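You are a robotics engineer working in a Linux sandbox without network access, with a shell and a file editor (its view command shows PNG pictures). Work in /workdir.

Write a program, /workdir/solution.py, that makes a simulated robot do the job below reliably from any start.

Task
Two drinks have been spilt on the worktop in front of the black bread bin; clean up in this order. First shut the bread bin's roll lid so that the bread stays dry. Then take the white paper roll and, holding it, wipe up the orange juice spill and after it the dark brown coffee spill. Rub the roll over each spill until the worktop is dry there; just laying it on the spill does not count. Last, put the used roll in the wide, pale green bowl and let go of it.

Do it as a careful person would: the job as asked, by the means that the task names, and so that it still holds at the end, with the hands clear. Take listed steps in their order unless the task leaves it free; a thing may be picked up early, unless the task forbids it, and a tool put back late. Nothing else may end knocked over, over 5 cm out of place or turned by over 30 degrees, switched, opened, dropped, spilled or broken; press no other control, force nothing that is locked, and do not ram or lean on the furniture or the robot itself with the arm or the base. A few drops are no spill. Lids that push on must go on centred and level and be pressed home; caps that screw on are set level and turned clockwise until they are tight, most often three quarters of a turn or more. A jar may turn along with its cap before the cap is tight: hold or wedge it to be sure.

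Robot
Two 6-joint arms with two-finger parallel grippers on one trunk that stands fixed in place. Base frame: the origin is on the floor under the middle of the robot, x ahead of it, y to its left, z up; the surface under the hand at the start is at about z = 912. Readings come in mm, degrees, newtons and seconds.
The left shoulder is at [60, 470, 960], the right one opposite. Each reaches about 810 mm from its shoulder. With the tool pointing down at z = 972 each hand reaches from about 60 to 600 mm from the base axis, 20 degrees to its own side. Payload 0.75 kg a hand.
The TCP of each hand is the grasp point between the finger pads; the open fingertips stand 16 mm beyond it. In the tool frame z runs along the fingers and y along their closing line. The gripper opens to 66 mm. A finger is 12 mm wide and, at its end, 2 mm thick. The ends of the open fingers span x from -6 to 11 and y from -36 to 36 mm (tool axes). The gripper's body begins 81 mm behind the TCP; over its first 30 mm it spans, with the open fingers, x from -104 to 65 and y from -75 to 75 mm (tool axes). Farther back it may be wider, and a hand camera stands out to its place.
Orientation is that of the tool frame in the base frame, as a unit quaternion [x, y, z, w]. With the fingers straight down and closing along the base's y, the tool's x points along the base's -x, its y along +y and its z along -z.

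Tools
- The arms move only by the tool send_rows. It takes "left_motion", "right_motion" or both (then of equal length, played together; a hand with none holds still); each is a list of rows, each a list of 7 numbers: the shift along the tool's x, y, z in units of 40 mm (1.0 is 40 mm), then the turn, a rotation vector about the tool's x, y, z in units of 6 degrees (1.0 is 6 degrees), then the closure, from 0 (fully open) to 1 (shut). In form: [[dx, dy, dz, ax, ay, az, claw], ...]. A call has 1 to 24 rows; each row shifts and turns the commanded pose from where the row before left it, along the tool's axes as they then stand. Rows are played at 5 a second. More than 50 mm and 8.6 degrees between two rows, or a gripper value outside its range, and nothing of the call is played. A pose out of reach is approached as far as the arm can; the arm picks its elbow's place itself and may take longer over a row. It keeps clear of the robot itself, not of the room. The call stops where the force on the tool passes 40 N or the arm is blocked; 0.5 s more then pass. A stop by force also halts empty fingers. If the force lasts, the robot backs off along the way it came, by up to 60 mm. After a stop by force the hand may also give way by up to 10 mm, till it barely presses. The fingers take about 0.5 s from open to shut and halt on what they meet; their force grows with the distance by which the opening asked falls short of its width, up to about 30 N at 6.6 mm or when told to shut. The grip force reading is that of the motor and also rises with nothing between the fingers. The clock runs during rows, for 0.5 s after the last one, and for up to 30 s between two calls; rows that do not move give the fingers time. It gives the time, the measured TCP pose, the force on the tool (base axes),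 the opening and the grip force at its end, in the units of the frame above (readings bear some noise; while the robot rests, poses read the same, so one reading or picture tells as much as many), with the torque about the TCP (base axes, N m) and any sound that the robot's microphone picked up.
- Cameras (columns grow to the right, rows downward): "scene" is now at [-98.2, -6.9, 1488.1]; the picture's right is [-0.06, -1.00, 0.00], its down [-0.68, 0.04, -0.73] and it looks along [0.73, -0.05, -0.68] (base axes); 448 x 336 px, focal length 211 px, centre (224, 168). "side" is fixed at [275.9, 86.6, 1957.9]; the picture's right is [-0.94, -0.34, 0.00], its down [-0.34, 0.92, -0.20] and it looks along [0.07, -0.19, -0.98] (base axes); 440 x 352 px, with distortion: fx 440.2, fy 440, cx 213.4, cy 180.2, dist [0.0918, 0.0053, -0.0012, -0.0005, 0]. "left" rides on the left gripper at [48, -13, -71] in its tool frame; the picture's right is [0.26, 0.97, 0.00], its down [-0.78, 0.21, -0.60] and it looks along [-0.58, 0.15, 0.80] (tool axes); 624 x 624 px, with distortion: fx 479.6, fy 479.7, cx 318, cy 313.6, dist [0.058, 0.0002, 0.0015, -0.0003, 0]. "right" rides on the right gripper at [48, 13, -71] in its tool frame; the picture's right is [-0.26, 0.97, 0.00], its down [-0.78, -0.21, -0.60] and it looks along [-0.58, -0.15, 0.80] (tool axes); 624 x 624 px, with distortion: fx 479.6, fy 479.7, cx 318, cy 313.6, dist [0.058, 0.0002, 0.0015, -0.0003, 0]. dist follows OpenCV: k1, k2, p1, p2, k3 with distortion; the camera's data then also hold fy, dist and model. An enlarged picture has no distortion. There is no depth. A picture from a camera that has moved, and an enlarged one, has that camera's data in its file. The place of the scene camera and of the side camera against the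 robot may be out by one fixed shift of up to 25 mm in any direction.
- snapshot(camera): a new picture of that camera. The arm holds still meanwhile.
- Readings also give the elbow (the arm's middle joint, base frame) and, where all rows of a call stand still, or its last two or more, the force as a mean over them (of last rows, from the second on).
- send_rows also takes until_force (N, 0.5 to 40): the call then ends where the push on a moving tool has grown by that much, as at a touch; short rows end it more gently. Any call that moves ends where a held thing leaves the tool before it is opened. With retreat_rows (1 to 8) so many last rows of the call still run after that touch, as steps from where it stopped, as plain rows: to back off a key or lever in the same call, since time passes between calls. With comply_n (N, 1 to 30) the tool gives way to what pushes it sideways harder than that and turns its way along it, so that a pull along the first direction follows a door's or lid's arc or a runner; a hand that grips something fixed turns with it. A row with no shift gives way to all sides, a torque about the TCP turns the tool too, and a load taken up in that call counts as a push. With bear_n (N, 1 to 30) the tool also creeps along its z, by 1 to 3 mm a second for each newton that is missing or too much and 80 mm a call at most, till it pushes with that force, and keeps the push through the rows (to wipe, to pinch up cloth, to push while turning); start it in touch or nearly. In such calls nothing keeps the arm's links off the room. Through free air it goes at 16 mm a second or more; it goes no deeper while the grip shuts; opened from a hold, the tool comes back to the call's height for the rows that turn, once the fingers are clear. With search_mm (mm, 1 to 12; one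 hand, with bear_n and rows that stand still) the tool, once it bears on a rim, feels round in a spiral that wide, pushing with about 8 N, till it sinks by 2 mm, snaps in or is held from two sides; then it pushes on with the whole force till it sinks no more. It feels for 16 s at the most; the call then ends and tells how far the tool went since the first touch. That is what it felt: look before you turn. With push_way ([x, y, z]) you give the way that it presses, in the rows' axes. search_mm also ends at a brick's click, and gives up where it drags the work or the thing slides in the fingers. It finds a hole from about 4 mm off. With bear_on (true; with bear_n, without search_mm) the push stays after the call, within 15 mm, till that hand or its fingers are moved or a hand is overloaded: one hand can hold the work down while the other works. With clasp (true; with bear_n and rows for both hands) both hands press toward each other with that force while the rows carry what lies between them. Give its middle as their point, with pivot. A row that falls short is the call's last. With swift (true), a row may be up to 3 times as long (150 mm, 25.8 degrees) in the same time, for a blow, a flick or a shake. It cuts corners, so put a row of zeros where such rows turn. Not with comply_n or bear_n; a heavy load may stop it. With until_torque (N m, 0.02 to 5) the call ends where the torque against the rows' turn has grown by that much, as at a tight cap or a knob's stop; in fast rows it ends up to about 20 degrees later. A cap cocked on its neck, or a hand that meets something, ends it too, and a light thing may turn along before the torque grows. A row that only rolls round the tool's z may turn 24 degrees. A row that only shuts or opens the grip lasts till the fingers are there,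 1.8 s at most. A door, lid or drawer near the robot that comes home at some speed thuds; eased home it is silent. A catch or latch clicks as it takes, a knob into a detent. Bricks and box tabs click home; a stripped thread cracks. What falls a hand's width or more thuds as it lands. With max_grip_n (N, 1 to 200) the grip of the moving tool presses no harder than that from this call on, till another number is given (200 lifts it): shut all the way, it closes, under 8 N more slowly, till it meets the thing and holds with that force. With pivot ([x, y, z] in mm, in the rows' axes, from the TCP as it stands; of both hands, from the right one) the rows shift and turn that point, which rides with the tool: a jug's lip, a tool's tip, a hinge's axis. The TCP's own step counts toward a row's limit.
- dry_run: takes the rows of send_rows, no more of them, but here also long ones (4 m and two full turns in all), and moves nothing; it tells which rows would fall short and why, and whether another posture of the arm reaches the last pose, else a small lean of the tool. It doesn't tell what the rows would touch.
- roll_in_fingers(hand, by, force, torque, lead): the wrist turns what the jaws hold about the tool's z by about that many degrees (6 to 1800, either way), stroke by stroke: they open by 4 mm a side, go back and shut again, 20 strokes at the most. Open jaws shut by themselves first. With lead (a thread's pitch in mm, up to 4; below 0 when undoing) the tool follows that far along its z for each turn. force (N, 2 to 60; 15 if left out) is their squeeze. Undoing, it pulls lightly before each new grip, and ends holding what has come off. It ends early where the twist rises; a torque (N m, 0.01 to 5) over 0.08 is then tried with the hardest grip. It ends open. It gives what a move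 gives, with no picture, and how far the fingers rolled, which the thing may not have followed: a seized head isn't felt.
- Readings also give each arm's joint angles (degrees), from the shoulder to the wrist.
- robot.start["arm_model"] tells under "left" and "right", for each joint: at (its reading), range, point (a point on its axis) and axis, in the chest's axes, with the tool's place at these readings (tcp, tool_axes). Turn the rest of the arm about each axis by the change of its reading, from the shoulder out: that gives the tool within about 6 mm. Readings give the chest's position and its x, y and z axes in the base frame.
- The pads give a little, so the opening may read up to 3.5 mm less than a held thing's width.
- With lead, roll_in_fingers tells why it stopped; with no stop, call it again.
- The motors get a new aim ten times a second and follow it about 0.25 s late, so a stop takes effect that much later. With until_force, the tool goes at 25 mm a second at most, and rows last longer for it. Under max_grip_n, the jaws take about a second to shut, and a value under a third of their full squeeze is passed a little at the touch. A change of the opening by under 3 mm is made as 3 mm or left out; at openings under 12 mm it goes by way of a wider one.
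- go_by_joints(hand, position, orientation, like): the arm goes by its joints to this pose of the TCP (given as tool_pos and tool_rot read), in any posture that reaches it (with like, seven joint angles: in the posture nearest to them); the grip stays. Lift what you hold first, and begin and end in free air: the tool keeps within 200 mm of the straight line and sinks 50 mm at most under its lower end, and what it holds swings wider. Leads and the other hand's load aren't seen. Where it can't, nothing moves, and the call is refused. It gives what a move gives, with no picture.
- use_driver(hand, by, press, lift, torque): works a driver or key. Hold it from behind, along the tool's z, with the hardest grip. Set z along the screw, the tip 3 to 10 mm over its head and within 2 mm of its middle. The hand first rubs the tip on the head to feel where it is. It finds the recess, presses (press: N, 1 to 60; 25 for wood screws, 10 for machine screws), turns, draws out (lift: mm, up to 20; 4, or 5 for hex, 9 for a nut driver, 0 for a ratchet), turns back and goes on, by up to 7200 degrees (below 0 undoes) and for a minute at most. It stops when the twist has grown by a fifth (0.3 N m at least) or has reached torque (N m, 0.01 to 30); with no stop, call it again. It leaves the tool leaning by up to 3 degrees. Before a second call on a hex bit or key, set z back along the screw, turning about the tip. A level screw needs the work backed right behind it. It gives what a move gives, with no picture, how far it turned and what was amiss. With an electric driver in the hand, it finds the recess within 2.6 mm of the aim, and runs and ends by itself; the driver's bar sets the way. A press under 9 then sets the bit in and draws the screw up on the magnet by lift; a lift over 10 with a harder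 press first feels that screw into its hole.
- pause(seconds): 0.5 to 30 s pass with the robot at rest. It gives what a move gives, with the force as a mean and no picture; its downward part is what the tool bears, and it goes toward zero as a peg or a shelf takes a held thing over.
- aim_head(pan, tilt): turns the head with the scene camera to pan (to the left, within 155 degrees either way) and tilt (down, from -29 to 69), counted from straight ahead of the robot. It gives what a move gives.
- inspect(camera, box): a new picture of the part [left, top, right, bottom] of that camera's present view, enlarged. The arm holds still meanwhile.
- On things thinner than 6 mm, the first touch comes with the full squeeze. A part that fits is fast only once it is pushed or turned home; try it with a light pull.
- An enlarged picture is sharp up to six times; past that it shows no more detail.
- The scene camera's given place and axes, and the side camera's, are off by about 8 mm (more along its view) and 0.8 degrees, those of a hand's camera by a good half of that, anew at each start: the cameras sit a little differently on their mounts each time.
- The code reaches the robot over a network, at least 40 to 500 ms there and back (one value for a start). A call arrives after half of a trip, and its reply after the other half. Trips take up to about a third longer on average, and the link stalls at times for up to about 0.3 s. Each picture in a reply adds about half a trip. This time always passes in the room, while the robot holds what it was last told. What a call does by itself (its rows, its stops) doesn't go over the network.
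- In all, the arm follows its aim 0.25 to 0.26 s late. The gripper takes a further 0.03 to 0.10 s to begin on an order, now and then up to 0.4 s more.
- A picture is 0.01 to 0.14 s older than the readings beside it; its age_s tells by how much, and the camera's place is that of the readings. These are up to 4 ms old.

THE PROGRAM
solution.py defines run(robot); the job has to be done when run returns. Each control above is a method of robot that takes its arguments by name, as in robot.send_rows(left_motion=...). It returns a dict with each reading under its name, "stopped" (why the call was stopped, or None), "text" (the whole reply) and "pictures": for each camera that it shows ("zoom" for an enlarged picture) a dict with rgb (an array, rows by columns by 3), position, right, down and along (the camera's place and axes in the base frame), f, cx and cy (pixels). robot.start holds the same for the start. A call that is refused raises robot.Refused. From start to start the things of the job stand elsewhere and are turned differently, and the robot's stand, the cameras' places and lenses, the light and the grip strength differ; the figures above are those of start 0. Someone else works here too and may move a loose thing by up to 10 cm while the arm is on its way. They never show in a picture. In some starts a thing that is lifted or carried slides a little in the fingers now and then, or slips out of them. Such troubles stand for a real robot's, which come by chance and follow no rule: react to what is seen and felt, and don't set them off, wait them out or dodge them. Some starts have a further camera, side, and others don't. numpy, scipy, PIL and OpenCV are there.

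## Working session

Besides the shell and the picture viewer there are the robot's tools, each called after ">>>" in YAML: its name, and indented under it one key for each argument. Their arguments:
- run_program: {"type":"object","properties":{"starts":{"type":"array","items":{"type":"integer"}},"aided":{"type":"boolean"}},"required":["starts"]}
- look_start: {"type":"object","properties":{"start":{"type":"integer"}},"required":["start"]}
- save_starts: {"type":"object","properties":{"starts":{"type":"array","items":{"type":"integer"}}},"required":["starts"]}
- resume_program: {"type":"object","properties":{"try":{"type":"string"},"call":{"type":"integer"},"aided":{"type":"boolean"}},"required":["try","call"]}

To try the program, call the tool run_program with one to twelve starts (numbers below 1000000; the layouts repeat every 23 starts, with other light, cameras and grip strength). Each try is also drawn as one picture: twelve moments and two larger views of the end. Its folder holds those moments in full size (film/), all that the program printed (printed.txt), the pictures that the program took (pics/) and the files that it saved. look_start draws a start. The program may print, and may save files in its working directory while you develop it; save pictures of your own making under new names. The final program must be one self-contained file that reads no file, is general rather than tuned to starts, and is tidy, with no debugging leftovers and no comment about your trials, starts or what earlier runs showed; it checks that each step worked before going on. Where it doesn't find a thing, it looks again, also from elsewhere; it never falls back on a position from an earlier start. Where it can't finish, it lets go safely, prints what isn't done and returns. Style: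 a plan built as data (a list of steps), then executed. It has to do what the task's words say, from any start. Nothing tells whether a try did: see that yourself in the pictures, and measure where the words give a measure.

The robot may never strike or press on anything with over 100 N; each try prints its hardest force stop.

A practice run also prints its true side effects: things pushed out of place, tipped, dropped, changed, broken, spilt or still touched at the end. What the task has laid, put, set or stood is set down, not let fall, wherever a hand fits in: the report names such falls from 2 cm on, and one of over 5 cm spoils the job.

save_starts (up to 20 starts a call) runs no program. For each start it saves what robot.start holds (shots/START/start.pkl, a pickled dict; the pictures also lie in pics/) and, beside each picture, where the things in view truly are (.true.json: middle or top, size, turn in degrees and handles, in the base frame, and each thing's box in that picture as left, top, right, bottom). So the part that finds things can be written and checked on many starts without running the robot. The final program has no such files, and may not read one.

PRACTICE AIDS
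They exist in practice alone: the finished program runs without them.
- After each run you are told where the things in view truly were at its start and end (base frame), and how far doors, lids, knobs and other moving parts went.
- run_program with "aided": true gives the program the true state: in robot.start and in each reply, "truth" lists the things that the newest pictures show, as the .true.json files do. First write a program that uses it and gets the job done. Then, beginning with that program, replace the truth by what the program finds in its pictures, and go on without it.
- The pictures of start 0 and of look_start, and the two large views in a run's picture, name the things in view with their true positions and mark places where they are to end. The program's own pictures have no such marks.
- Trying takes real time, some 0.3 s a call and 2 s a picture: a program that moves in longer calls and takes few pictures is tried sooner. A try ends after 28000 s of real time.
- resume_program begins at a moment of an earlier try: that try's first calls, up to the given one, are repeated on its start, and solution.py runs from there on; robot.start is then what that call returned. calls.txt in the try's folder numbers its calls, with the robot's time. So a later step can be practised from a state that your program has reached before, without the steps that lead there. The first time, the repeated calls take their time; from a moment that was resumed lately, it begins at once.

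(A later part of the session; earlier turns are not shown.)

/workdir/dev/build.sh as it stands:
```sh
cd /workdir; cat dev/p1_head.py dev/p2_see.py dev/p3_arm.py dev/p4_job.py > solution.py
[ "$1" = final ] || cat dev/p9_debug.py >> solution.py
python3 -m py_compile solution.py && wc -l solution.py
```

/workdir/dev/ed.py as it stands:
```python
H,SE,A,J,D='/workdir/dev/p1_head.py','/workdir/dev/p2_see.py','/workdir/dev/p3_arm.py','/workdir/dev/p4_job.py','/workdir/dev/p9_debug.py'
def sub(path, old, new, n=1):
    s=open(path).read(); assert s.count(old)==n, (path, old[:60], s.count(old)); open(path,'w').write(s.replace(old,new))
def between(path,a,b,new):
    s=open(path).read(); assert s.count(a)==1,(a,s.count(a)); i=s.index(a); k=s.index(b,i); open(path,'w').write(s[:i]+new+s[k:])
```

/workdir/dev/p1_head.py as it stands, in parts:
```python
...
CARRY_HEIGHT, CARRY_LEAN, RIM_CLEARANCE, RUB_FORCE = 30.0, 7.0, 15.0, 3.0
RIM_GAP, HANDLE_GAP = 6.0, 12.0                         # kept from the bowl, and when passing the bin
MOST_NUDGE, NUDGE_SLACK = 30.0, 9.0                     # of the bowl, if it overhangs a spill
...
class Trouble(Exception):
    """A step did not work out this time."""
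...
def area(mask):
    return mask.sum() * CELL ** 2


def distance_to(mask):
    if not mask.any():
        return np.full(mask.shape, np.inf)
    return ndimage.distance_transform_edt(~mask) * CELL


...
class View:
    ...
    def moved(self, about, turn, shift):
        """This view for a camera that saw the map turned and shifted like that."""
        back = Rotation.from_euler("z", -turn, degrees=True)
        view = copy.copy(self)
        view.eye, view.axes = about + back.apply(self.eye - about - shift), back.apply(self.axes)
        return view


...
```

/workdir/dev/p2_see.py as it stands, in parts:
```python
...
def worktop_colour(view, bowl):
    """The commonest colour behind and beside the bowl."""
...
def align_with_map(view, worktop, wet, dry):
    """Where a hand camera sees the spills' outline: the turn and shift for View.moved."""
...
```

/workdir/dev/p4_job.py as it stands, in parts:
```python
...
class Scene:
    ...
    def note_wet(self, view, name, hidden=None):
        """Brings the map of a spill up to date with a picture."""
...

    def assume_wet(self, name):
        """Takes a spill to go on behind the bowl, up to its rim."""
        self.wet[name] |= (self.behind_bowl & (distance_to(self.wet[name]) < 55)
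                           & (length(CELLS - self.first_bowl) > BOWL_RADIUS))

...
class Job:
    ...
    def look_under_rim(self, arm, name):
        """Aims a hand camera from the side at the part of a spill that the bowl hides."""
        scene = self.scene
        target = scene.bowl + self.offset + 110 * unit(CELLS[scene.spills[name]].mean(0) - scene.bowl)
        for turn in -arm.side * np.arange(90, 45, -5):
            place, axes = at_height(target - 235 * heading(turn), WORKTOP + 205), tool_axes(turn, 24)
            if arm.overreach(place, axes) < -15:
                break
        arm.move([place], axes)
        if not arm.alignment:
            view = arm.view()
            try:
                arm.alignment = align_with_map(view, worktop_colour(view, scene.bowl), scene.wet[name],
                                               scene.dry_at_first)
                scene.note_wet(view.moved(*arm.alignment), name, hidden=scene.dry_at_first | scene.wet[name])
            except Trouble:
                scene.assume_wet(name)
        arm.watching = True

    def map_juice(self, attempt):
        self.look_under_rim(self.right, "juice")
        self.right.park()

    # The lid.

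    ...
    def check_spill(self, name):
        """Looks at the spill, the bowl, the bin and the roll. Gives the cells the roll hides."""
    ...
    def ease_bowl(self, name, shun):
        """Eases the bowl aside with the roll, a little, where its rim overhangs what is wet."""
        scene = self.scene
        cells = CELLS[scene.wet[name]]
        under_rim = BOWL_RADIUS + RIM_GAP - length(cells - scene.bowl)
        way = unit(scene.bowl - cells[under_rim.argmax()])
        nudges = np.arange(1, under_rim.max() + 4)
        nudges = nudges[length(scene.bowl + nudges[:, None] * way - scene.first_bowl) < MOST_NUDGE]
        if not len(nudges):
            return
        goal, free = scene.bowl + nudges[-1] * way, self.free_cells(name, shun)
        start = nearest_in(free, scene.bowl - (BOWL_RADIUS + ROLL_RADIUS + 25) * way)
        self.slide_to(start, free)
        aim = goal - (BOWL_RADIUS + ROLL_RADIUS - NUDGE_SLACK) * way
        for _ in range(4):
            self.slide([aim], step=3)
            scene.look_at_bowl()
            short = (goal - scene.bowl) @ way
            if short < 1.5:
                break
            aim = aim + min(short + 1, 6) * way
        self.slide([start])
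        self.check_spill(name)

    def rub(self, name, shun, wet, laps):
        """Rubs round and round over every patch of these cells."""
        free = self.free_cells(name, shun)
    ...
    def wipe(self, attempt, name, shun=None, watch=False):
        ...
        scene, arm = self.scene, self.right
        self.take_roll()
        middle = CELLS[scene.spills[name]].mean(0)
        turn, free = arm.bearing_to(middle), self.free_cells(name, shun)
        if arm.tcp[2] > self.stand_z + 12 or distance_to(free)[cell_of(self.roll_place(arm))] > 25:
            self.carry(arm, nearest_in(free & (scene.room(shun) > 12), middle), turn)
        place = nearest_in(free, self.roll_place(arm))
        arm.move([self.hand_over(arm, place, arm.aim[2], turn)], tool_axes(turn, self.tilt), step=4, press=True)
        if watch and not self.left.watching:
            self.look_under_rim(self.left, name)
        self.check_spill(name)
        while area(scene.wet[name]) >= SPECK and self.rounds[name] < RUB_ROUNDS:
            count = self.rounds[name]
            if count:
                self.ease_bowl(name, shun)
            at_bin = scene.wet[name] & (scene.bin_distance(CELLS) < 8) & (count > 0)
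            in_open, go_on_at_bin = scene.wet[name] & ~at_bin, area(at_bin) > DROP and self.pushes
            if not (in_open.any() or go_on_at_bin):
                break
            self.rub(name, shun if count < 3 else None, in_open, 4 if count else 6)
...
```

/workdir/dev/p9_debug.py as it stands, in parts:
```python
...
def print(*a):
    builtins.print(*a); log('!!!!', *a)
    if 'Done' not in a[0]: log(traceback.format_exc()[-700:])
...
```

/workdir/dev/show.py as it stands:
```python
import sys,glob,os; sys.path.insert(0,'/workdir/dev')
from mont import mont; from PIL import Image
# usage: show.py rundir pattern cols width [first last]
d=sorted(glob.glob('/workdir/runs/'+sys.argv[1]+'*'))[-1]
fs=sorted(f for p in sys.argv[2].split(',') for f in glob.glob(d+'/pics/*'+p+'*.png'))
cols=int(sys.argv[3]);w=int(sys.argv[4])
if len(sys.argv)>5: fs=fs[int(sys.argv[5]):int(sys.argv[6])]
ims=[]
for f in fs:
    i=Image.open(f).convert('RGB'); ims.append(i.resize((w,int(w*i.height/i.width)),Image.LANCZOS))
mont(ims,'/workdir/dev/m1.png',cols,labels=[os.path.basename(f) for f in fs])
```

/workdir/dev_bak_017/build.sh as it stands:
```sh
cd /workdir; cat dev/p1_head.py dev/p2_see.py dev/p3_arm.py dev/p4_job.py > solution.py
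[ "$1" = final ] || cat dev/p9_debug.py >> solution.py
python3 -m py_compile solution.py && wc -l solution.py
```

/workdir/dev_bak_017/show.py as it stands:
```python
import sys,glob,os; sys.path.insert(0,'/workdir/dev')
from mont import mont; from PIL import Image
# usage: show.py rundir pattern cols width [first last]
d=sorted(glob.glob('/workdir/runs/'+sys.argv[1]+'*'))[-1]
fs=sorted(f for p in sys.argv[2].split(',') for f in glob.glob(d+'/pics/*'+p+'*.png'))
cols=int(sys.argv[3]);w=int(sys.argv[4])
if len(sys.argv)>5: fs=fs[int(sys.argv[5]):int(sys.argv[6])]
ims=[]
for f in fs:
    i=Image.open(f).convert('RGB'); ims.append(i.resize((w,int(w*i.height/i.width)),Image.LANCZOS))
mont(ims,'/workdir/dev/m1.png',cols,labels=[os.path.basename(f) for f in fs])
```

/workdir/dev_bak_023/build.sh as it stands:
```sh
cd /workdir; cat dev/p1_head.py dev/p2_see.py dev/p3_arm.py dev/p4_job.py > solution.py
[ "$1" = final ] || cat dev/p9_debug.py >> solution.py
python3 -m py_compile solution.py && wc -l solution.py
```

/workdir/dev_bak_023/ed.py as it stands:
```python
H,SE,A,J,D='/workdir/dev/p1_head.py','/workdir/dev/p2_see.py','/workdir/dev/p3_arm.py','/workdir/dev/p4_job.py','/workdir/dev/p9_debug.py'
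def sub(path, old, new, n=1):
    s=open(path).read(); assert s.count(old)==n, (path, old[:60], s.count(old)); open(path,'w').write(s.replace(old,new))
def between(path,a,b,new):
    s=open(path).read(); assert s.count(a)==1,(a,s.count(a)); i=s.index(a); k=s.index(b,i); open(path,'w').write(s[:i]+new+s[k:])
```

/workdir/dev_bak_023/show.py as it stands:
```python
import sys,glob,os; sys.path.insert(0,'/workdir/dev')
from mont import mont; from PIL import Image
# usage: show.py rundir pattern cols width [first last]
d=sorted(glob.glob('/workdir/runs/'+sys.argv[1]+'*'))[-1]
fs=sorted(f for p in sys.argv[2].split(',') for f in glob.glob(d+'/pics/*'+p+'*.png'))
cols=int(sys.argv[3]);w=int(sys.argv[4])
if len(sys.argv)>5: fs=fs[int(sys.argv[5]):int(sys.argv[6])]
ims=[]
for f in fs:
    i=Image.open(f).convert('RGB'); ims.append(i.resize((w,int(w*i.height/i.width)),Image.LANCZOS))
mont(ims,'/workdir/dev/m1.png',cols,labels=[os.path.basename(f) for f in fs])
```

View /workdir/dev/m1.png

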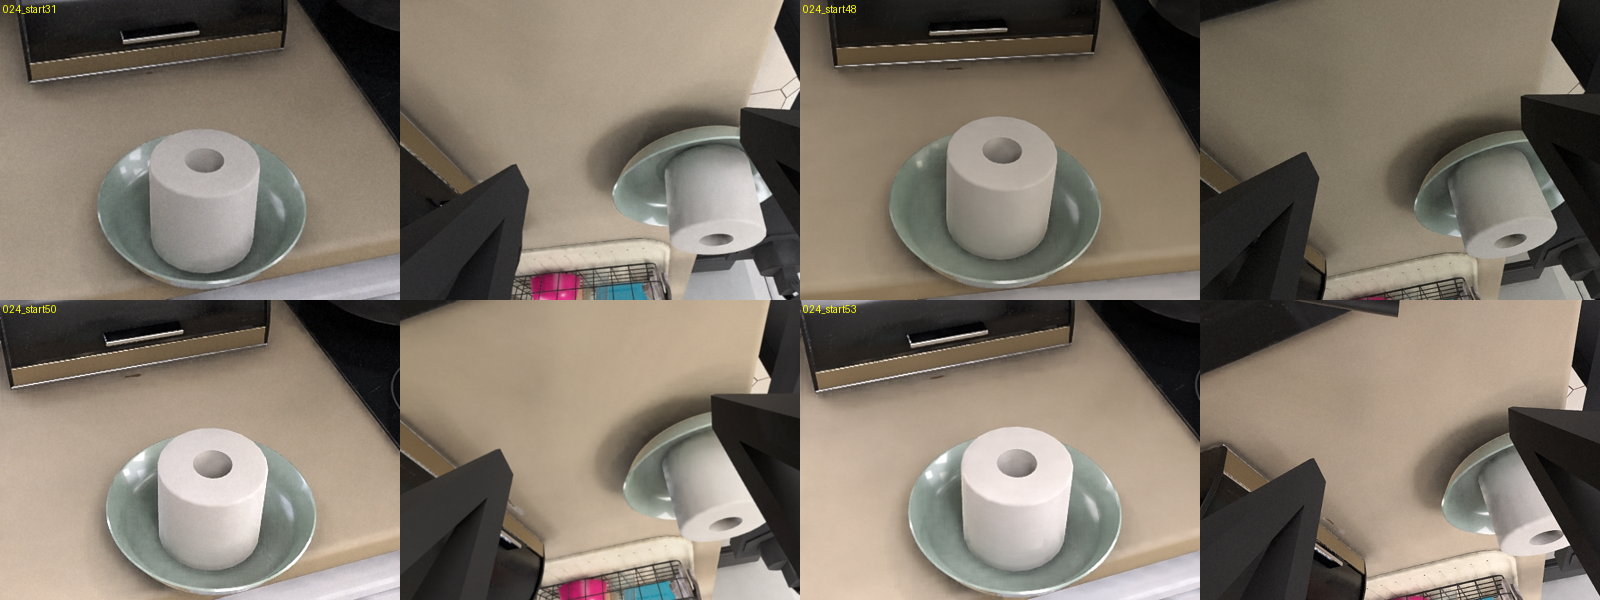

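```bash
cd /workdir; ls runs/024_start31/pics | grep png | tr '\n' ' ' | cut -c1-900; python3 dev/show.py 024_start31 zoom 4 400 4 12; python3 dev/lg.py 024_start31 75 96 | head -50
```

```text
000_left.png 000_right.png 000_scene.png 000_side.png 004_scene.png 006_scene.png 007_zoom.png 008_scene.png 009_zoom.png 011_right.png 015_zoom.png 017_right.png 032_zoom.png 033_scene.png 034_zoom.png 036_right.png 040_right.png 042_right.png 054_zoom.png 072_scene.png 073_zoom.png 075_right.png 079_right.png 081_right.png 094_zoom.png 107_zoom.png 127_zoom.png 129_zoom.png 133_zoom.png 135_zoom.png 137_zoom.png 145_zoom.png 147_zoom.png 151_left.png 152_zoom.png 153_left.png 183_zoom.png 184_left.png 195_zoom.png 196_left.png 207_zoom.png 208_left.png 218_zoom.png 219_left.png 230_zoom.png 231_left.png 236_zoom.png 238_zoom.png 240_zoom.png 242_zoom.png 245_zoom.png 247_zoom.png 250_zoom.png 259_scene.png 260_zoom.png 261_zoom.png 262_zoom.png 264_right.png 
 75 r 4 tcp [605 -108 1021] aim [604 -107 1031] F [13 8 9] gap 28.5 
 76 r 4 tcp [604 -108 1020] aim [604 -107 1031] F [-22 -16 -8] gap 59.5 
 77 r 1 tcp [604 -108 1021] aim [604 -107 1028] F [6 3 7] gap 59.5 
 78 r 1 tcp [605 -108 1018] aim [604 -107 1025] F [6 4 8] gap 59.5 
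 79 r 4 tcp [605 -107 1018] aim [604 -107 1025] F [20 14 14] gap 30.8 
 80 t[588 -79 962]0,53 p[390 -170 935]0,0
< fit_roll [588 -92] 0 
< grasp off [0 13] z 1018 bowl [389 -178] front [656 -179] 1 {j15792 c12016} 
> carry right [516 -298] 21 
 81 r 2 tcp [603 -108 1028] aim [604 -107 1040] F [-27 -19 -11] gap 30.5 
 82 r 1 tcp [603 -108 1032] aim [604 -107 1045] F [-28 -18 -11] gap 30.5 
 83 r 3 tcp [607 -107 1023] aim [604 -107 1060] F [28 18 5] gap 30.5 
 84 r 4 tcp [607 -107 1055] aim [604 -107 1085] F [-12 -9 -11] gap 30.5 
 85 r 10 tcp [594 -225 1055] aim [590 -228 1085] F [23 10 4] gap 30.2 
 86 r 9 tcp [531 -312 1064] aim [528 -315 1085] F [16 5 3] gap 30.2 
> set_down right 1018 
 87 r 8 tcp [528 -316 1039] aim [528 -315 1042] F [-4 -1 0] gap 30.2 
 88 r 11 B tcp [528 -315 1019] aim [528 -315 1042] F [5 2 9] gap 30.0 
< set_down off [0 13] z 1018 bowl [389 -178] front [656 -179] 1 {j15792 c12016} 
< carry off [0 13] z 1018 bowl [389 -178] front [656 -179] 1 {j15792 c12016} 
 89 r 1 B tcp [529 -315 1019] aim [528 -315 1019] F [4 1 8] gap 30.0 
 90 t[519 -286 963]1,41 p[390 -170 935]0,0
< fit_roll [521 -291] 0 
< check_spill [9091] off [-1 10] z 1019 bowl [389 -178] front [657 -179] 1 {j15560 c12016} 
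> rub juice coffee [3890] 6 
 91 r 7 B tcp [574 -303 1018] aim [576 -302 1019] F [-17 -6 8] gap 30.0 
 92 r 23 B tcp [462 -349 1016] aim [576 -302 1018] F [-13 -4 -1] gap 30.2 
 93 r 23 B tcp [558 -289 1013] aim [576 -302 1018] F [16 2 15] gap 31.2 
 94 r 23 B tcp [483 -341 1012] aim [576 -302 1018] F [-13 0 6] gap 31.0 
 95 r 23 B tcp [537 -289 1012] aim [576 -302 1018] F [16 6 9] gap 31.2 
 96 r 23 B tcp [515 -350 1012] aim [576 -302 1018] F [-15 -0 6] gap 31.2 
```

View /workdir/dev/m1.png

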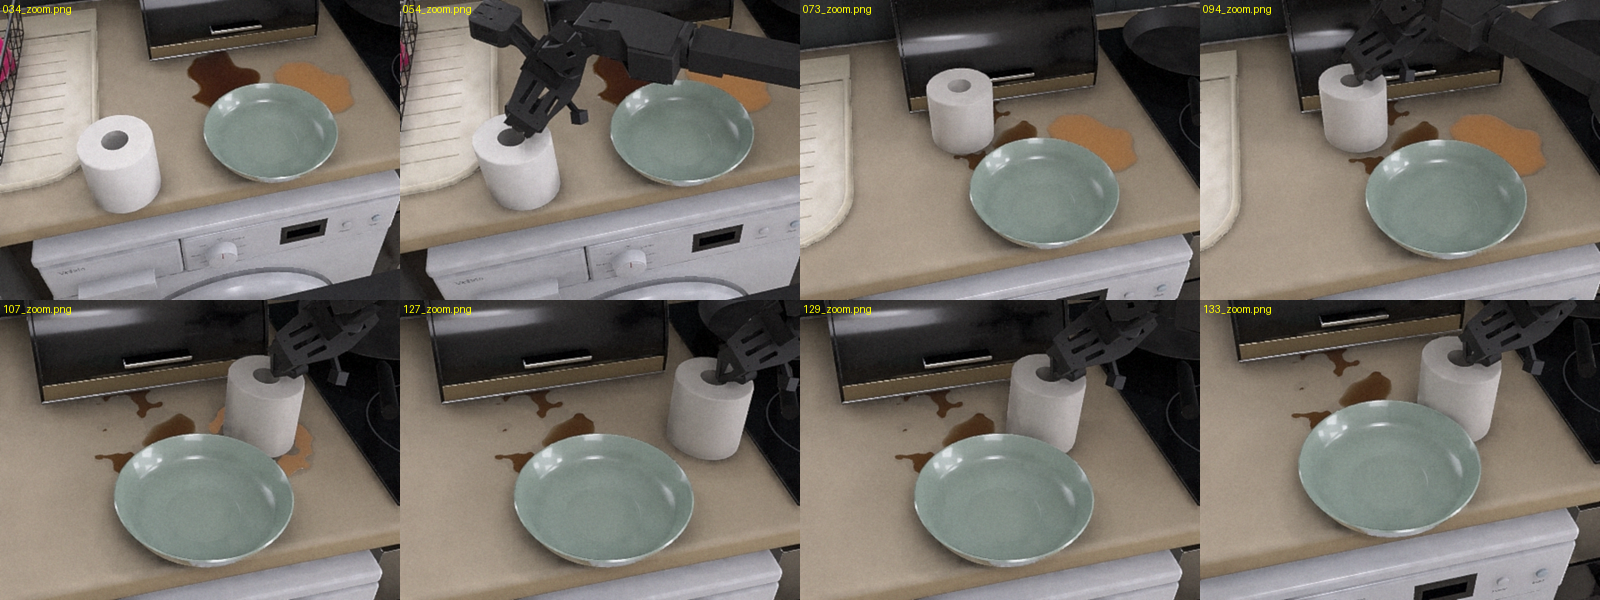

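```bash
cd /workdir; sed -n 52,56p runs/024_start31/calls.txt | cut -c1-400; cat > solution.py <<'E'
import numpy as np
from scipy.spatial.transform import Rotation
def run(robot):
    r=robot.start
    R=Rotation.from_quat(r['right_tool_rot']).as_matrix()
    for k in range(7):
        s=robot.snapshot(camera='scene')
        print(r['right_tool_pos'],r['right_finger_gap'],r['stopped'],[(t['name'][:6],t['centre'],t.get('tilt')) for t in s['truth'] if t['name'] in('toilet roll','bread bin roll')])
        if k in(0,3,4): robot.inspect(camera='scene',box=[150,90,270,180])
        r=robot.send_rows(right_motion=[[*(np.array([0.2,-13.7,0])@R/40),0,0,0,1]])
E
```

```text
52 67.8 s send_rows
53 70.3 s send_rows
54 72.3 s send_rows
55 74.1 s send_rows
56 76.2 s send_rows
```

>>> resume_program:
  try: "024_start31"
  call: 53
  aided: true

```text
start 31: the program ran to its end; ended at 77 s after 17 calls; force stops 0; side effects: toilet roll4 was laid on the spill, not wiped over it; toilet roll was let fall 3 cm into its place; picture: runs/025_start31/film.png
truly, at the start (base frame, mm): bread bin roll middle [822.0, -175.0, 1076.0], turned to 48.0 degrees (shut 0.0, open 68.0); toilet roll middle [362.0, 62.0, 962.0], turned 86.0 degrees; pasta bowl4 top [390.0, -170.0, 919.0], turned 0.0 degrees; checked tea towel middle [418.0, 390.0, 982.0], its own corners [[427.0, 264.0, 931.0], [443.0, 476.0, 920.0], [399.0, 515.0, 969.0], [411.0, 284.0, 941.0]], 25% lying open; pasta bowl middle [390.0, -170.0, 935.0], turned 0.0 degrees; food tub middle [535.0, 463.0, 978.0], turned 0.0 degrees; food tub middle [535.0, 465.0, 961.0], turned 0.0 degrees; glass middle [588.0, 303.0, 978.0], turned 0.0 degrees; washing machine power button middle [299.0, -289.0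, 776.0], slid to -0.0 (shut 0.0, open 2.0); dish rack middle [627.0, 395.0, 976.0], turned 0.0 degrees; washing machine program dial middle [291.0, -66.0, 776.0], turned to -0.0 degrees (shut 0.0, open 315.0); washing machine start button middle [299.0, -344.0, 776.0], slid to -0.0 (shut 0.0, open 2.0); mixing bowl middle [700.0, 467.0, 983.0], turned 0.0 degrees
truly, at the end (base frame, mm): bread bin roll middle [720.0, -175.0, 1037.0], turned to -0.0 degrees (shut 0.0, open 68.0); toilet roll middle [566.0, -81.0, 962.0], turned 55.0 degrees; pasta bowl4 top [390.0, -170.0, 919.0], turned 0.0 degrees; bread bin middle [789.0, -175.0, 1005.0], turned -90.0 degrees; slice of bread middle [789.0, -235.0, 925.0]; pasta bowl middle [390.0, -170.0, 935.0], turned 0.0 degrees; slice of bread middle [789.0, -95.0, 925.0]; checked tea towel middle [418.0, 390.0, 982.0], its own corners [[427.0, 264.0, 931.0], [443.0, 476.0, 920.0], [399.0, 515.0, 969.0], [411.0, 284.0, 941.0]], 25% lying open; food tub middle [535.0, 463.0, 978.0], turned 0.0 degrees; food tub middle [535.0, 465.0, 961.0], turned 0.0 degrees; glass middle [588.0, 303.0, 978.0], turned 0.0 degrees; large frying pan middle [642.0, -530.0, 954.0], turned 154.0 degrees; dish rack middle [627.0, 395.0, 976.0], turned 0.0 degrees; washing machine program dial middle [291.0, -66.0, 776.0], turned to -0.0 degrees (shut 0.0, open 315.0); mixing bowl middle [700.0, 467.0, 983.0], turned 0.0 degrees
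truly, parts that move: bread bin roll turns from 0 (shut) to 68 (open) degrees: 48 at the start, -0 to 48.9 on the way, -0 at the end; washing machine power button slides from 0 (shut) to 2 (open) mm: -0 at the start, -0 to -0 on the way, -0 at the end; washing machine program dial turns from 0 (shut) to 315 (open) degrees: -0 at the start, -0 to -0 on the way, -0 at the end; washing machine start button slides from 0 (shut) to 2 (open) mm: -0 at the start, -0 to -0 on the way, -0 at the end; oven function knob turns from 0 (shut) to 270 (open) degrees: 0 at the start, 0 to 0 on the way, 0 at the end; oven temperature knob turns from 0 (shut) to 260 (open) degrees: 0 at the start, 0 to 0 on the way, 0 at the end; washing machine soap drawer slides from 0 (shut) to 200 (open) mm: 0 at the start, 0 to 0 on the way, 0 at the end
[592.4, -89.0, 1050.8] 28.0 None [('bread ', [720.0, -175.0, 1037.0], None), ('toilet', [577.0, -60.0, 991.0], 6)]
[592.9, -102.1, 1051.6] 28.0 None [('bread ', [720.0, -175.0, 1037.0], None), ('toilet', [578.0, -73.0, 992.0], 6)]
[593.1, -116.4, 1051.9] 28.0 None [('bread ', [720.0, -175.0, 1037.0], None), ('toilet', [578.0, -87.0, 993.0], 6)]
[591.2, -130.1, 1055.9] 0.0 stopped in row 1 (right hand): the held thing left the tool; the commanded pose is now the measured one [('bread ', [720.0, -175.0, 1037.0], None), ('toilet', [566.0, -81.0, 962.0], 0)]
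[594.6, -141.9, 1040.9] 0.0 None [('bread ', [720.0, -175.0, 1037.0], None), ('toilet', [566.0, -81.0, 962.0], 0)]
[594.4, -155.2, 1041.6] 0.0 None [('bread ', [720.0, -175.0, 1037.0], None), ('toilet', [566.0, -81.0, 962.0], 0)]
[595.4, -168.6, 1041.4] 0.0 None [('bread ', [720.0, -175.0, 1037.0], None), ('toilet', [566.0, -81.0, 962.0], 0)]
```

```bash
cd /workdir; cat > solution.py <<'E'
import numpy as np
from scipy.spatial.transform import Rotation
def run(robot):
    r=robot.start
    R=Rotation.from_quat(r['right_tool_rot']).as_matrix()
    for k in range(9):
        s=robot.snapshot(camera='scene')
        print(r['right_tool_pos'],r['right_finger_gap'],bool(r['stopped']),[(t['centre'],t.get('tilt')) for t in s['truth'] if t['name'] in('toilet roll',)])
        if r['stopped']: break
        r=robot.send_rows(right_motion=[[*(np.array([-16 if k==0 else 0,-13.7,0])@R/40),0,0,0,1]])
E
```

```text
(no output)
```

>>> resume_program:
  try: "024_start31"
  call: 53
  aided: true

```text
start 31: the program ran to its end; ended at 78 s after 18 calls; force stops 0; side effects: toilet roll4 is still touched; toilet roll4 was laid on the spill, not wiped over it; picture: runs/026_start31/film.png
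truly, at the start (base frame, mm): bread bin roll middle [822.0, -175.0, 1076.0], turned to 48.0 degrees (shut 0.0, open 68.0); toilet roll middle [362.0, 62.0, 962.0], turned 86.0 degrees; pasta bowl4 top [390.0, -170.0, 919.0], turned 0.0 degrees; checked tea towel middle [418.0, 390.0, 982.0], its own corners [[427.0, 264.0, 931.0], [443.0, 476.0, 920.0], [399.0, 515.0, 969.0], [411.0, 284.0, 941.0]], 25% lying open; pasta bowl middle [390.0, -170.0, 935.0], turned 0.0 degrees; food tub middle [535.0, 463.0, 978.0], turned 0.0 degrees; food tub middle [535.0, 465.0, 961.0], turned 0.0 degrees; glass middle [588.0, 303.0, 978.0], turned 0.0 degrees; washing machine power button middle [299.0, -289.0, 776.0], slid to -0.0 (shut 0.0, open 2.0); dish rack middle [627.0, 395.0, 976.0], turned 0.0 degrees; washing machine program dial middle [291.0, -66.0, 776.0], turned to -0.0 degrees (shut 0.0, open 315.0); washing machine start button middle [299.0, -344.0, 776.0], slid to -0.0 (shut 0.0, open 2.0); mixing bowl middle [700.0, 467.0, 983.0], turned 0.0 degrees
truly, at the end (base frame, mm): bread bin roll middle [720.0, -175.0, 1037.0], turned to -0.0 degrees (shut 0.0, open 68.0); toilet roll middle [563.0, -184.0, 997.0], turned 61.0 degrees; pasta bowl4 top [390.0, -170.0, 919.0], turned 0.0 degrees; pasta bowl middle [390.0, -170.0, 935.0], turned 0.0 degrees; checked tea towel middle [418.0, 390.0, 982.0], its own corners [[427.0, 264.0, 931.0], [443.0, 476.0, 920.0], [399.0, 515.0, 969.0], [411.0, 284.0, 941.0]], 25% lying open; bread bin middle [789.0, -175.0, 1005.0], turned -90.0 degrees; food tub middle [535.0, 463.0, 978.0], turned 0.0 degrees; food tub middle [535.0, 465.0, 961.0], turned 0.0 degrees; right wall socket switch middle [916.0, -228.0, 1174.0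], turned to 7.0 degrees (shut -7.0, open 7.0); large frying pan middle [642.0, -530.0, 954.0], turned 154.0 degrees; glass middle [588.0, 303.0, 978.0], turned 0.0 degrees; dish rack middle [627.0, 395.0, 976.0], turned 0.0 degrees; washing machine program dial middle [291.0, -66.0, 776.0], turned to -0.0 degrees (shut 0.0, open 315.0); mixing bowl middle [700.0, 467.0, 983.0], turned 0.0 degrees
truly, parts that move: bread bin roll turns from 0 (shut) to 68 (open) degrees: 48 at the start, -0 to 48 on the way, -0 at the end; washing machine power button slides from 0 (shut) to 2 (open) mm: -0 at the start, -0 to -0 on the way, -0 at the end; washing machine program dial turns from 0 (shut) to 315 (open) degrees: -0 at the start, -0 to -0 on the way, -0 at the end; washing machine start button slides from 0 (shut) to 2 (open) mm: -0 at the start, -0 to -0 on the way, -0 at the end; washing machine soap drawer slides from 0 (shut) to 200 (open) mm: 0 at the start, 0 to 0 on the way, 0 at the end; right wall socket switch turns from -7 (shut) to 7 (open) degrees: 7 at the start, 7 to 7 on the way, 7 at the end
[592.4, -89.0, 1050.8] 28.0 False [([577.0, -60.0, 991.0], 6)]
[576.7, -101.9, 1052.0] 28.0 False [([561.0, -73.0, 992.0], 6)]
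[576.5, -115.7, 1053.1] 28.0 False [([562.0, -86.0, 994.0], 6)]
[576.1, -130.2, 1053.3] 28.0 False [([561.0, -101.0, 994.0], 6)]
[576.4, -143.9, 1053.3] 28.0 False [([562.0, -115.0, 994.0], 6)]
[576.7, -157.3, 1053.4] 28.0 False [([563.0, -128.0, 995.0], 6)]
[576.7, -171.0, 1054.2] 28.0 False [([563.0, -142.0, 995.0], 7)]
[576.6, -184.6, 1055.0] 28.0 False [([563.0, -155.0, 996.0], 7)]
[577.2, -198.8, 1055.4] 28.0 False [([564.0, -169.0, 997.0], 7)]
```

```bash
cd /workdir; cat > solution.py <<'E'
import numpy as np
from scipy.spatial.transform import Rotation
def run(robot):
    r=robot.start
    R=Rotation.from_quat(r['right_tool_rot']).as_matrix()
    s=robot.snapshot(camera='scene')
    for t in s['truth']:
        if 'bin' in t['name'] or 'toilet' in t['name']: print(t)
    r=robot.send_rows(right_motion=[[*(np.array([0.2,-13.7,0])@R/40),0,0,0,1]]*2)
    for k in range(12):
        s=robot.snapshot(camera='scene')
        print(r['right_tool_pos'],r['right_wrist_force'],r['right_finger_gap'],bool(r['stopped']),[(t['centre'],t.get('tilt'),t['yaw']) for t in s['truth'] if t['name'] in('toilet roll',)])
        if k in (0,2,4): robot.inspect(camera='scene',box=[170,110,250,170]); robot.inspect(camera='side',box=[200,200,440,352]) if k==0 and 0 else 0
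        if r['stopped']: break
        r=robot.send_rows(right_motion=[[*(np.array([0,-4,0])@R/40),0,0,0,1]])
E
```

```text
(no output)
```

>>> resume_program:
  try: "024_start31"
  call: 53
  aided: true

```text
start 31: the program ran to its end; ended at 82 s after 29 calls; force stops 0; side effects: toilet roll4 is still touched; toilet roll4 was laid on the spill, not wiped over it; picture: runs/027_start31/film.png
truly, at the start (base frame, mm): bread bin roll middle [822.0, -175.0, 1076.0], turned to 48.0 degrees (shut 0.0, open 68.0); toilet roll middle [362.0, 62.0, 962.0], turned 86.0 degrees; pasta bowl4 top [390.0, -170.0, 919.0], turned 0.0 degrees; checked tea towel middle [418.0, 390.0, 982.0], its own corners [[427.0, 264.0, 931.0], [443.0, 476.0, 920.0], [399.0, 515.0, 969.0], [411.0, 284.0, 941.0]], 25% lying open; pasta bowl middle [390.0, -170.0, 935.0], turned 0.0 degrees; food tub middle [535.0, 463.0, 978.0], turned 0.0 degrees; food tub middle [535.0, 465.0, 961.0], turned 0.0 degrees; glass middle [588.0, 303.0, 978.0], turned 0.0 degrees; washing machine power button middle [299.0, -289.0, 776.0], slid to -0.0 (shut 0.0, open 2.0); dish rack middle [627.0, 395.0, 976.0], turned 0.0 degrees; washing machine program dial middle [291.0, -66.0, 776.0], turned to -0.0 degrees (shut 0.0, open 315.0); washing machine start button middle [299.0, -344.0, 776.0], slid to -0.0 (shut 0.0, open 2.0); mixing bowl middle [700.0, 467.0, 983.0], turned 0.0 degrees
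truly, at the end (base frame, mm): bread bin roll middle [720.0, -175.0, 1037.0], turned to -0.0 degrees (shut 0.0, open 68.0); toilet roll middle [578.0, -135.0, 995.0], turned 61.0 degrees; pasta bowl4 top [390.0, -170.0, 919.0], turned 0.0 degrees; bread bin middle [789.0, -175.0, 1005.0], turned -90.0 degrees; pasta bowl middle [390.0, -170.0, 935.0], turned 0.0 degrees; checked tea towel middle [418.0, 390.0, 982.0], its own corners [[427.0, 264.0, 931.0], [443.0, 476.0, 920.0], [399.0, 515.0, 969.0], [411.0, 284.0, 941.0]], 25% lying open; food tub middle [535.0, 463.0, 978.0], turned 0.0 degrees; food tub middle [535.0, 465.0, 961.0], turned 0.0 degrees; left wall socket switch middle [916.0, -168.0, 1174.0], turned to 7.0 degrees (shut -7.0, open 7.0); glass middle [588.0, 303.0, 978.0], turned 0.0 degrees; large frying pan middle [642.0, -530.0, 954.0], turned 154.0 degrees; dish rack middle [627.0, 395.0, 976.0], turned 0.0 degrees; washing machine program dial middle [291.0, -66.0, 776.0], turned to -0.0 degrees (shut 0.0, open 315.0); washing machine soap drawer middle [382.0, 102.0, 770.0], slid to 0.0 (shut 0.0, open 200.0); mixing bowl middle [700.0, 467.0, 983.0], turned 0.0 degrees
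truly, parts that move: bread bin roll turns from 0 (shut) to 68 (open) degrees: 48 at the start, -0 to 48 on the way, -0 at the end; washing machine power button slides from 0 (shut) to 2 (open) mm: -0 at the start, -0 to -0 on the way, -0 at the end; washing machine program dial turns from 0 (shut) to 315 (open) degrees: -0 at the start, -0 to -0 on the way, -0 at the end; washing machine start button slides from 0 (shut) to 2 (open) mm: -0 at the start, -0 to -0 on the way, -0 at the end; washing machine soap drawer slides from 0 (shut) to 200 (open) mm: 0 at the start, 0 to 0 on the way, 0 at the end; left wall socket switch turns from -7 (shut) to 7 (open) degrees: 7 at the start, 7 to 7 on the way, 7 at the end
{'name': 'bread bin roll', 'centre': [720.0, -175.0, 1037.0], 'handles': [[652.0, -175.0, 971.0]], 'moves': 'turns', 'axis': [0.0, 1.0, 0.0], 'pivot': [815.0, -175.0, 942.0], 'now': -0.0, 'shut_open': [0.0, 68.0]}
{'name': 'toilet roll', 'centre': [577.0, -60.0, 991.0], 'size': [104.0, 104.0, 100.0], 'yaw': 62.0, 'tilt': 6, 'foot_top_z': [934.0, 1048.0]}
{'name': 'bread bin', 'centre': [789.0, -175.0, 1005.0], 'size': [350.0, 262.0, 187.0], 'yaw': -90.0, 'tilt': 0, 'foot_top_z': [912.0, 1099.0]}
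[592.7, -115.6, 1052.4] [26.9, 18.3, 7.2] 28.0 False [([578.0, -86.0, 993.0], 6, 62.0)]
[592.4, -119.9, 1052.0] [27.5, 18.1, 7.3] 28.0 False [([577.0, -91.0, 993.0], 6, 62.0)]
[591.8, -123.6, 1052.1] [27.2, 17.2, 5.4] 28.0 False [([577.0, -94.0, 993.0], 6, 62.0)]
[592.3, -127.6, 1052.2] [27.4, 16.8, 5.9] 28.0 False [([578.0, -98.0, 993.0], 6, 62.0)]
[592.4, -131.9, 1053.2] [23.5, 14.7, 5.8] 28.0 False [([578.0, -103.0, 994.0], 6, 62.0)]
[592.5, -135.9, 1053.0] [26.2, 16.4, 6.7] 28.0 False [([578.0, -106.0, 994.0], 6, 62.0)]
[593.2, -140.0, 1052.8] [26.3, 15.1, 5.7] 28.0 False [([578.0, -110.0, 994.0], 6, 62.0)]
[592.1, -143.4, 1053.4] [25.4, 16.0, 5.7] 28.0 False [([577.0, -114.0, 994.0], 6, 62.0)]
[592.1, -147.7, 1053.2] [25.5, 15.5, 6.1] 28.0 False [([578.0, -118.0, 994.0], 6, 62.0)]
[592.0, -152.3, 1053.3] [25.1, 14.7, 5.7] 28.0 False [([578.0, -123.0, 994.0], 6, 62.0)]
[592.4, -156.7, 1053.1] [25.4, 14.5, 6.3] 28.0 False [([578.0, -127.0, 994.0], 6, 62.0)]
[592.0, -160.3, 1053.7] [25.2, 14.1, 5.5] 28.0 False [([578.0, -131.0, 995.0], 7, 61.0)]
```

```bash
cd /workdir; python3 dev/lg.py 024_start48 92 133 | cut -c1-140; python3 dev/lg.py 024_start50 140 147 | cut -c1-140
```

```text
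 92 t[520 -254 962]0,139 p[388 -149 935]0,84
< check_spill [9037] off [-4 -29] z 1020 bowl [387 -113] front [656 -140] -0 {j0 c17056} 
> rub coffee [4264] 6 
 93 r 18 B tcp [605 -176 1020] aim [602 -172 1020] F [-18 -13 8] gap 28.9 
 94 r 24 B tcp [545 -94 1021] aim [602 -172 1020] F [-10 -12 2] gap 28.1 
 95 r 24 B tcp [561 -201 1020] aim [602 -172 1020] F [-16 -9 -0] gap 28.1 
 96 r 24 B tcp [608 -118 1022] aim [602 -172 1020] F [22 11 23] gap 30.1 
 97 r 24 B tcp [564 -175 1020] aim [602 -172 1020] F [18 11 10] gap 28.5 
 98 r 24 B tcp [607 -171 1020] aim [602 -172 1020] F [-16 -12 5] gap 29.5 
 99 r 24 B tcp [545 -93 1021] aim [602 -172 1020] F [7 6 16] gap 29.1 
 100 r 24 B tcp [565 -198 1019] aim [602 -172 1020] F [-16 -10 -0] gap 28.6 
 101 r 24 B tcp [615 -127 1021] aim [602 -172 1020] F [24 14 10] gap 29.4 ['stops so far: 1 the hardest at 40 N' 'stopped in row 19 (right h
!!!! wipe up the coffee: stopped: stopped in row 19 (right hand): the force on the tool passed its limit at 40 N (the readings are from afte
<run_path>.Trouble: stopped: stopped in row 19 (right hand): the force on the tool passed its limit at 40 N (the readings are from after the
> recover 
< recover off [-4 -29] z 1020 bowl [387 -113] front [656 -140] -0 {j0 c17056} 
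> wipe 1 
 102 r 2 B tcp [606 -129 1025] aim [608 -124 1021] F [-25 -15 -8] gap 28.9 ['stops so far: 1 the hardest at 40 N'] 
 103 t[588 -106 966]2,130 p[388 -149 935]0,84
< fit_roll [597 -81] 0 
< check_spill [9324] off [-5 -29] z 1025 bowl [387 -113] front [656 -140] -0 {j0 c10356} 
> rub coffee [2589] 6 
 105 r 9 B tcp [597 -175 1022] aim [602 -172 1025] F [-22 -10 -7] gap 28.6 ['stops so far: 1 the hardest at 40 N'] 
 106 r 23 B tcp [574 -165 1020] aim [602 -172 1022] F [19 13 10] gap 28.9 ['stops so far: 1 the hardest at 40 N'] 
 107 r 23 B tcp [605 -122 1021] aim [602 -172 1022] F [20 12 23] gap 30.3 ['stops so far: 1 the hardest at 40 N'] 
 108 r 23 B tcp [601 -170 1020] aim [602 -172 1022] F [-19 -12 -2] gap 28.6 ['stops so far: 1 the hardest at 40 N'] 
 109 r 23 B tcp [574 -176 1020] aim [602 -172 1022] F [17 12 10] gap 28.9 ['stops so far: 1 the hardest at 40 N'] 
 110 r 23 B tcp [598 -126 1020] aim [602 -172 1022] F [22 9 18] gap 29.1 ['stops so far: 1 the hardest at 40 N'] 
 111 r 22 B tcp [602 -168 1020] aim [602 -172 1022] F [-19 -12 -1] gap 28.8 ['stops so far: 1 the hardest at 40 N'] 
 112 r 22 B tcp [575 -171 1020] aim [602 -172 1022] F [18 13 11] gap 28.9 ['stops so far: 1 the hardest at 40 N'] 
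 113 r 22 B tcp [608 -122 1022] aim [602 -172 1022] F [22 12 23] gap 30.1 ['stops so far: 1 the hardest at 40 N'] 
 114 r 22 B tcp [600 -177 1020] aim [602 -172 1022] F [-19 -10 -0] gap 28.6 ['stops so far: 1 the hardest at 40 N'] 
 115 r 10 B tcp [565 -139 1020] aim [558 -130 1020] F [20 6 13] gap 28.6 ['stops so far: 1 the hardest at 40 N'] 
 116 r 24 B tcp [555 -120 1021] aim [558 -130 1020] F [11 9 15] gap 29.5 ['stops so far: 1 the hardest at 40 N'] 
 117 r 24 B tcp [554 -118 1021] aim [558 -130 1020] F [-15 -14 4] gap 28.9 ['stops so far: 1 the hardest at 40 N'] 
 118 r 24 B tcp [558 -128 1020] aim [558 -130 1020] F [-3 -1 5] gap 28.8 ['stops so far: 1 the hardest at 40 N'] 
 119 r 8 B tcp [561 -182 1020] aim [562 -188 1020] F [16 13 13] gap 28.8 ['stops so far: 1 the hardest at 40 N'] 
 120 r 19 B tcp [562 -197 1020] aim [562 -188 1020] F [14 8 15] gap 28.6 ['stops so far: 1 the hardest at 40 N'] 
 121 r 19 B tcp [562 -200 1020] aim [562 -188 1020] F [10 6 12] gap 28.6 ['stops so far: 1 the hardest at 40 N'] 
 122 r 18 B tcp [562 -199 1020] aim [562 -188 1020] F [-12 -7 3] gap 28.6 ['stops so far: 1 the hardest at 40 N'] 
 123 r 18 B tcp [563 -196 1020] aim [562 -188 1020] F [-15 -10 1] gap 28.8 ['stops so far: 1 the hardest at 40 N'] 
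< rub off [-5 -29] z 1025 bowl [387 -113] front [656 -140] -0 {j0 c420} 
 124 r 13 B tcp [591 -275 1019] aim [584 -334 1020] F [13 9 11] gap 28.8 ['stops so far: 1 the hardest at 40 N'] 
 125 r 12 B tcp [585 -342 1019] aim [584 -334 1020] F [-10 -5 4] gap 28.8 ['stops so far: 1 the hardest at 40 N'] 
 126 t[566 -314 963]1,133 p[388 -149 935]0,84
< fit_roll [565 -285] 3 
< check_spill [9534] off [-5 -29] z 1019 bowl [387 -113] front [656 -140] -1 {j0 c116} 
> ease_bowl coffee 
 128 r 16 B tcp [594 -238 1021] aim [574 -116 1019] F [18 5 7] gap 29.1 ['stops so far: 2 the hardest at 40 N' 'stopped in row 16 (right han
!!!! wipe up the coffee: stopped: stopped in row 16 (right hand): the force on the tool passed its limit at 40 N (the readings are from afte
<run_path>.Trouble: stopped: stopped in row 16 (right hand): the force on the tool passed its limit at 40 N (the readings are from after the
> recover 
< recover off [-5 -29] z 1019 bowl [387 -113] front [656 -140] -1 {j0 c116} 
> wipe 2 
 129 r 1 B tcp [592 -239 1022] aim [596 -238 1021] F [-19 -7 -6] gap 28.9 ['stops so far: 2 the hardest at 40 N'] 
 130 t[572 -214 965]3,131 p[388 -149 935]0,84
< fit_roll [577 -186] 0 
< check_spill [9344] off [-4 -26] z 1022 bowl [387 -113] front [657 -140] -1 {j0 c112} 
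> ease_bowl coffee 
 132 r 17 B tcp [579 -123 1021] aim [574 -113 1022] F [-13 -14 17] gap 28.9 ['stops so far: 2 the hardest at 40 N'] 
 133 r 16 B tcp [535 -129 1021] aim [530 -127 1021] F [21 11 11] gap 28.9 ['stops so far: 2 the hardest at 40 N'] 
 140 r 22 B tcp [545 -386 1010] aim [544 -381 1011] F [11 -2 7] gap 29.7 
 141 t[529 -357 963]2,112 p[330 -207 935]0,0
< fit_roll [523 -356] 0 
 142 t[529 -357 963]1,112 p[330 -207 935]0,0
< check_spill [9311] off [4 -1] z 1010 bowl [319 -202] front [605 -218] -1 {j0 c60} 
> ease_bowl coffee 
< ease_bowl off [4 -1] z 1010 bowl [319 -202] front [605 -218] -1 {j0 c60} 
> rub coffee [0] 4 
< rub off [4 -1] z 1010 bowl [319 -202] front [605 -218] -1 {j0 c60} 
> rub_along_bin coffee [15] 
 143 r 18 B tcp [551 -255 1010] aim [550 -246 1010] F [-17 -11 8] gap 29.7 
 144 r 23 B tcp [570 -231 1010] aim [546 -246 1010] F [7 6 9] gap 30.2 
 145 r 23 B tcp [570 -216 1010] aim [546 -246 1010] F [-6 -3 -0] gap 30.0 ['stops so far: 1 the hardest at 40 N' 'stopped in row 10 (right h
!!!! wipe up the coffee: stopped: stopped in row 10 (right hand): the force on the tool passed its limit at 40 N (the readings are from afte
<run_path>.Trouble: stopped: stopped in row 10 (right hand): the force on the tool passed its limit at 40 N (the readings are from after the
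> recover 
< recover off [4 -1] z 1010 bowl [319 -202] front [605 -218] -1 {j0 c60} 
> wipe 1 
 146 r 3 B tcp [566 -217 1010] aim [560 -215 1010] F [22 8 12] gap 30.2 ['stops so far: 1 the hardest at 40 N'] 
 147 t[548 -191 963]1,113 p[330 -207 935]0,0
< fit_roll [539 -192] 0 
```

```bash
cd /workdir/dev; cat > e31.py <<'E'
from ed import *
sub(J,"self.wet[name] |= (self.behind_bowl & (distance_to(self.wet[name]) < 55)","self.wet[name] |= (self.behind_bowl & (distance_to(self.spills[name]) < 55)")
sub(J,'''        if not arm.alignment:
            view = arm.view()
            try:
                arm.alignment = align_with_map(view, worktop_colour(view, scene.bowl), scene.wet[name],
                                               scene.dry_at_first)
                scene.note_wet(view.moved(*arm.alignment), name, hidden=scene.dry_at_first | scene.wet[name])
            except Trouble:
                scene.assume_wet(name)
        arm.watching = True
''','''        arm.watching = True
        if not arm.alignment:
            try:
                arm.alignment = scene.map_under_rim(arm.view(), name)
            except Trouble:
                scene.assume_wet(name)
''')
sub(J,'''    def assume_wet(self, name):''','''    def map_under_rim(self, view, name):
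        """Adds what a hand camera sees of a spill. Gives the way in which its view fits the map."""
        if area(self.wet[name]) < 0.8 * area(self.spills[name]):
            raise Trouble("the spill has lost its outline")
        alignment = align_with_map(view, worktop_colour(view, self.bowl), self.wet[name], self.dry_at_first)
        self.note_wet(view.moved(*alignment), name, hidden=self.dry_at_first | self.wet[name])
        return alignment

    def assume_wet(self, name):''')
sub(J,'''        if watch and not self.left.watching:
            self.look_under_rim(self.left, name)
        self.check_spill(name)
''','''        self.check_spill(name)
        if watch and not self.left.watching:
            self.look_under_rim(self.left, name)
''')
sub(H,"RIM_GAP, HANDLE_GAP = 6.0, 12.0 ","RIM_GAP, HANDLE_GAP = 6.0, 15.0 ")
E
python3 e31.py; cd ..; bash dev/build.sh
```

```text
1202 solution.py
```

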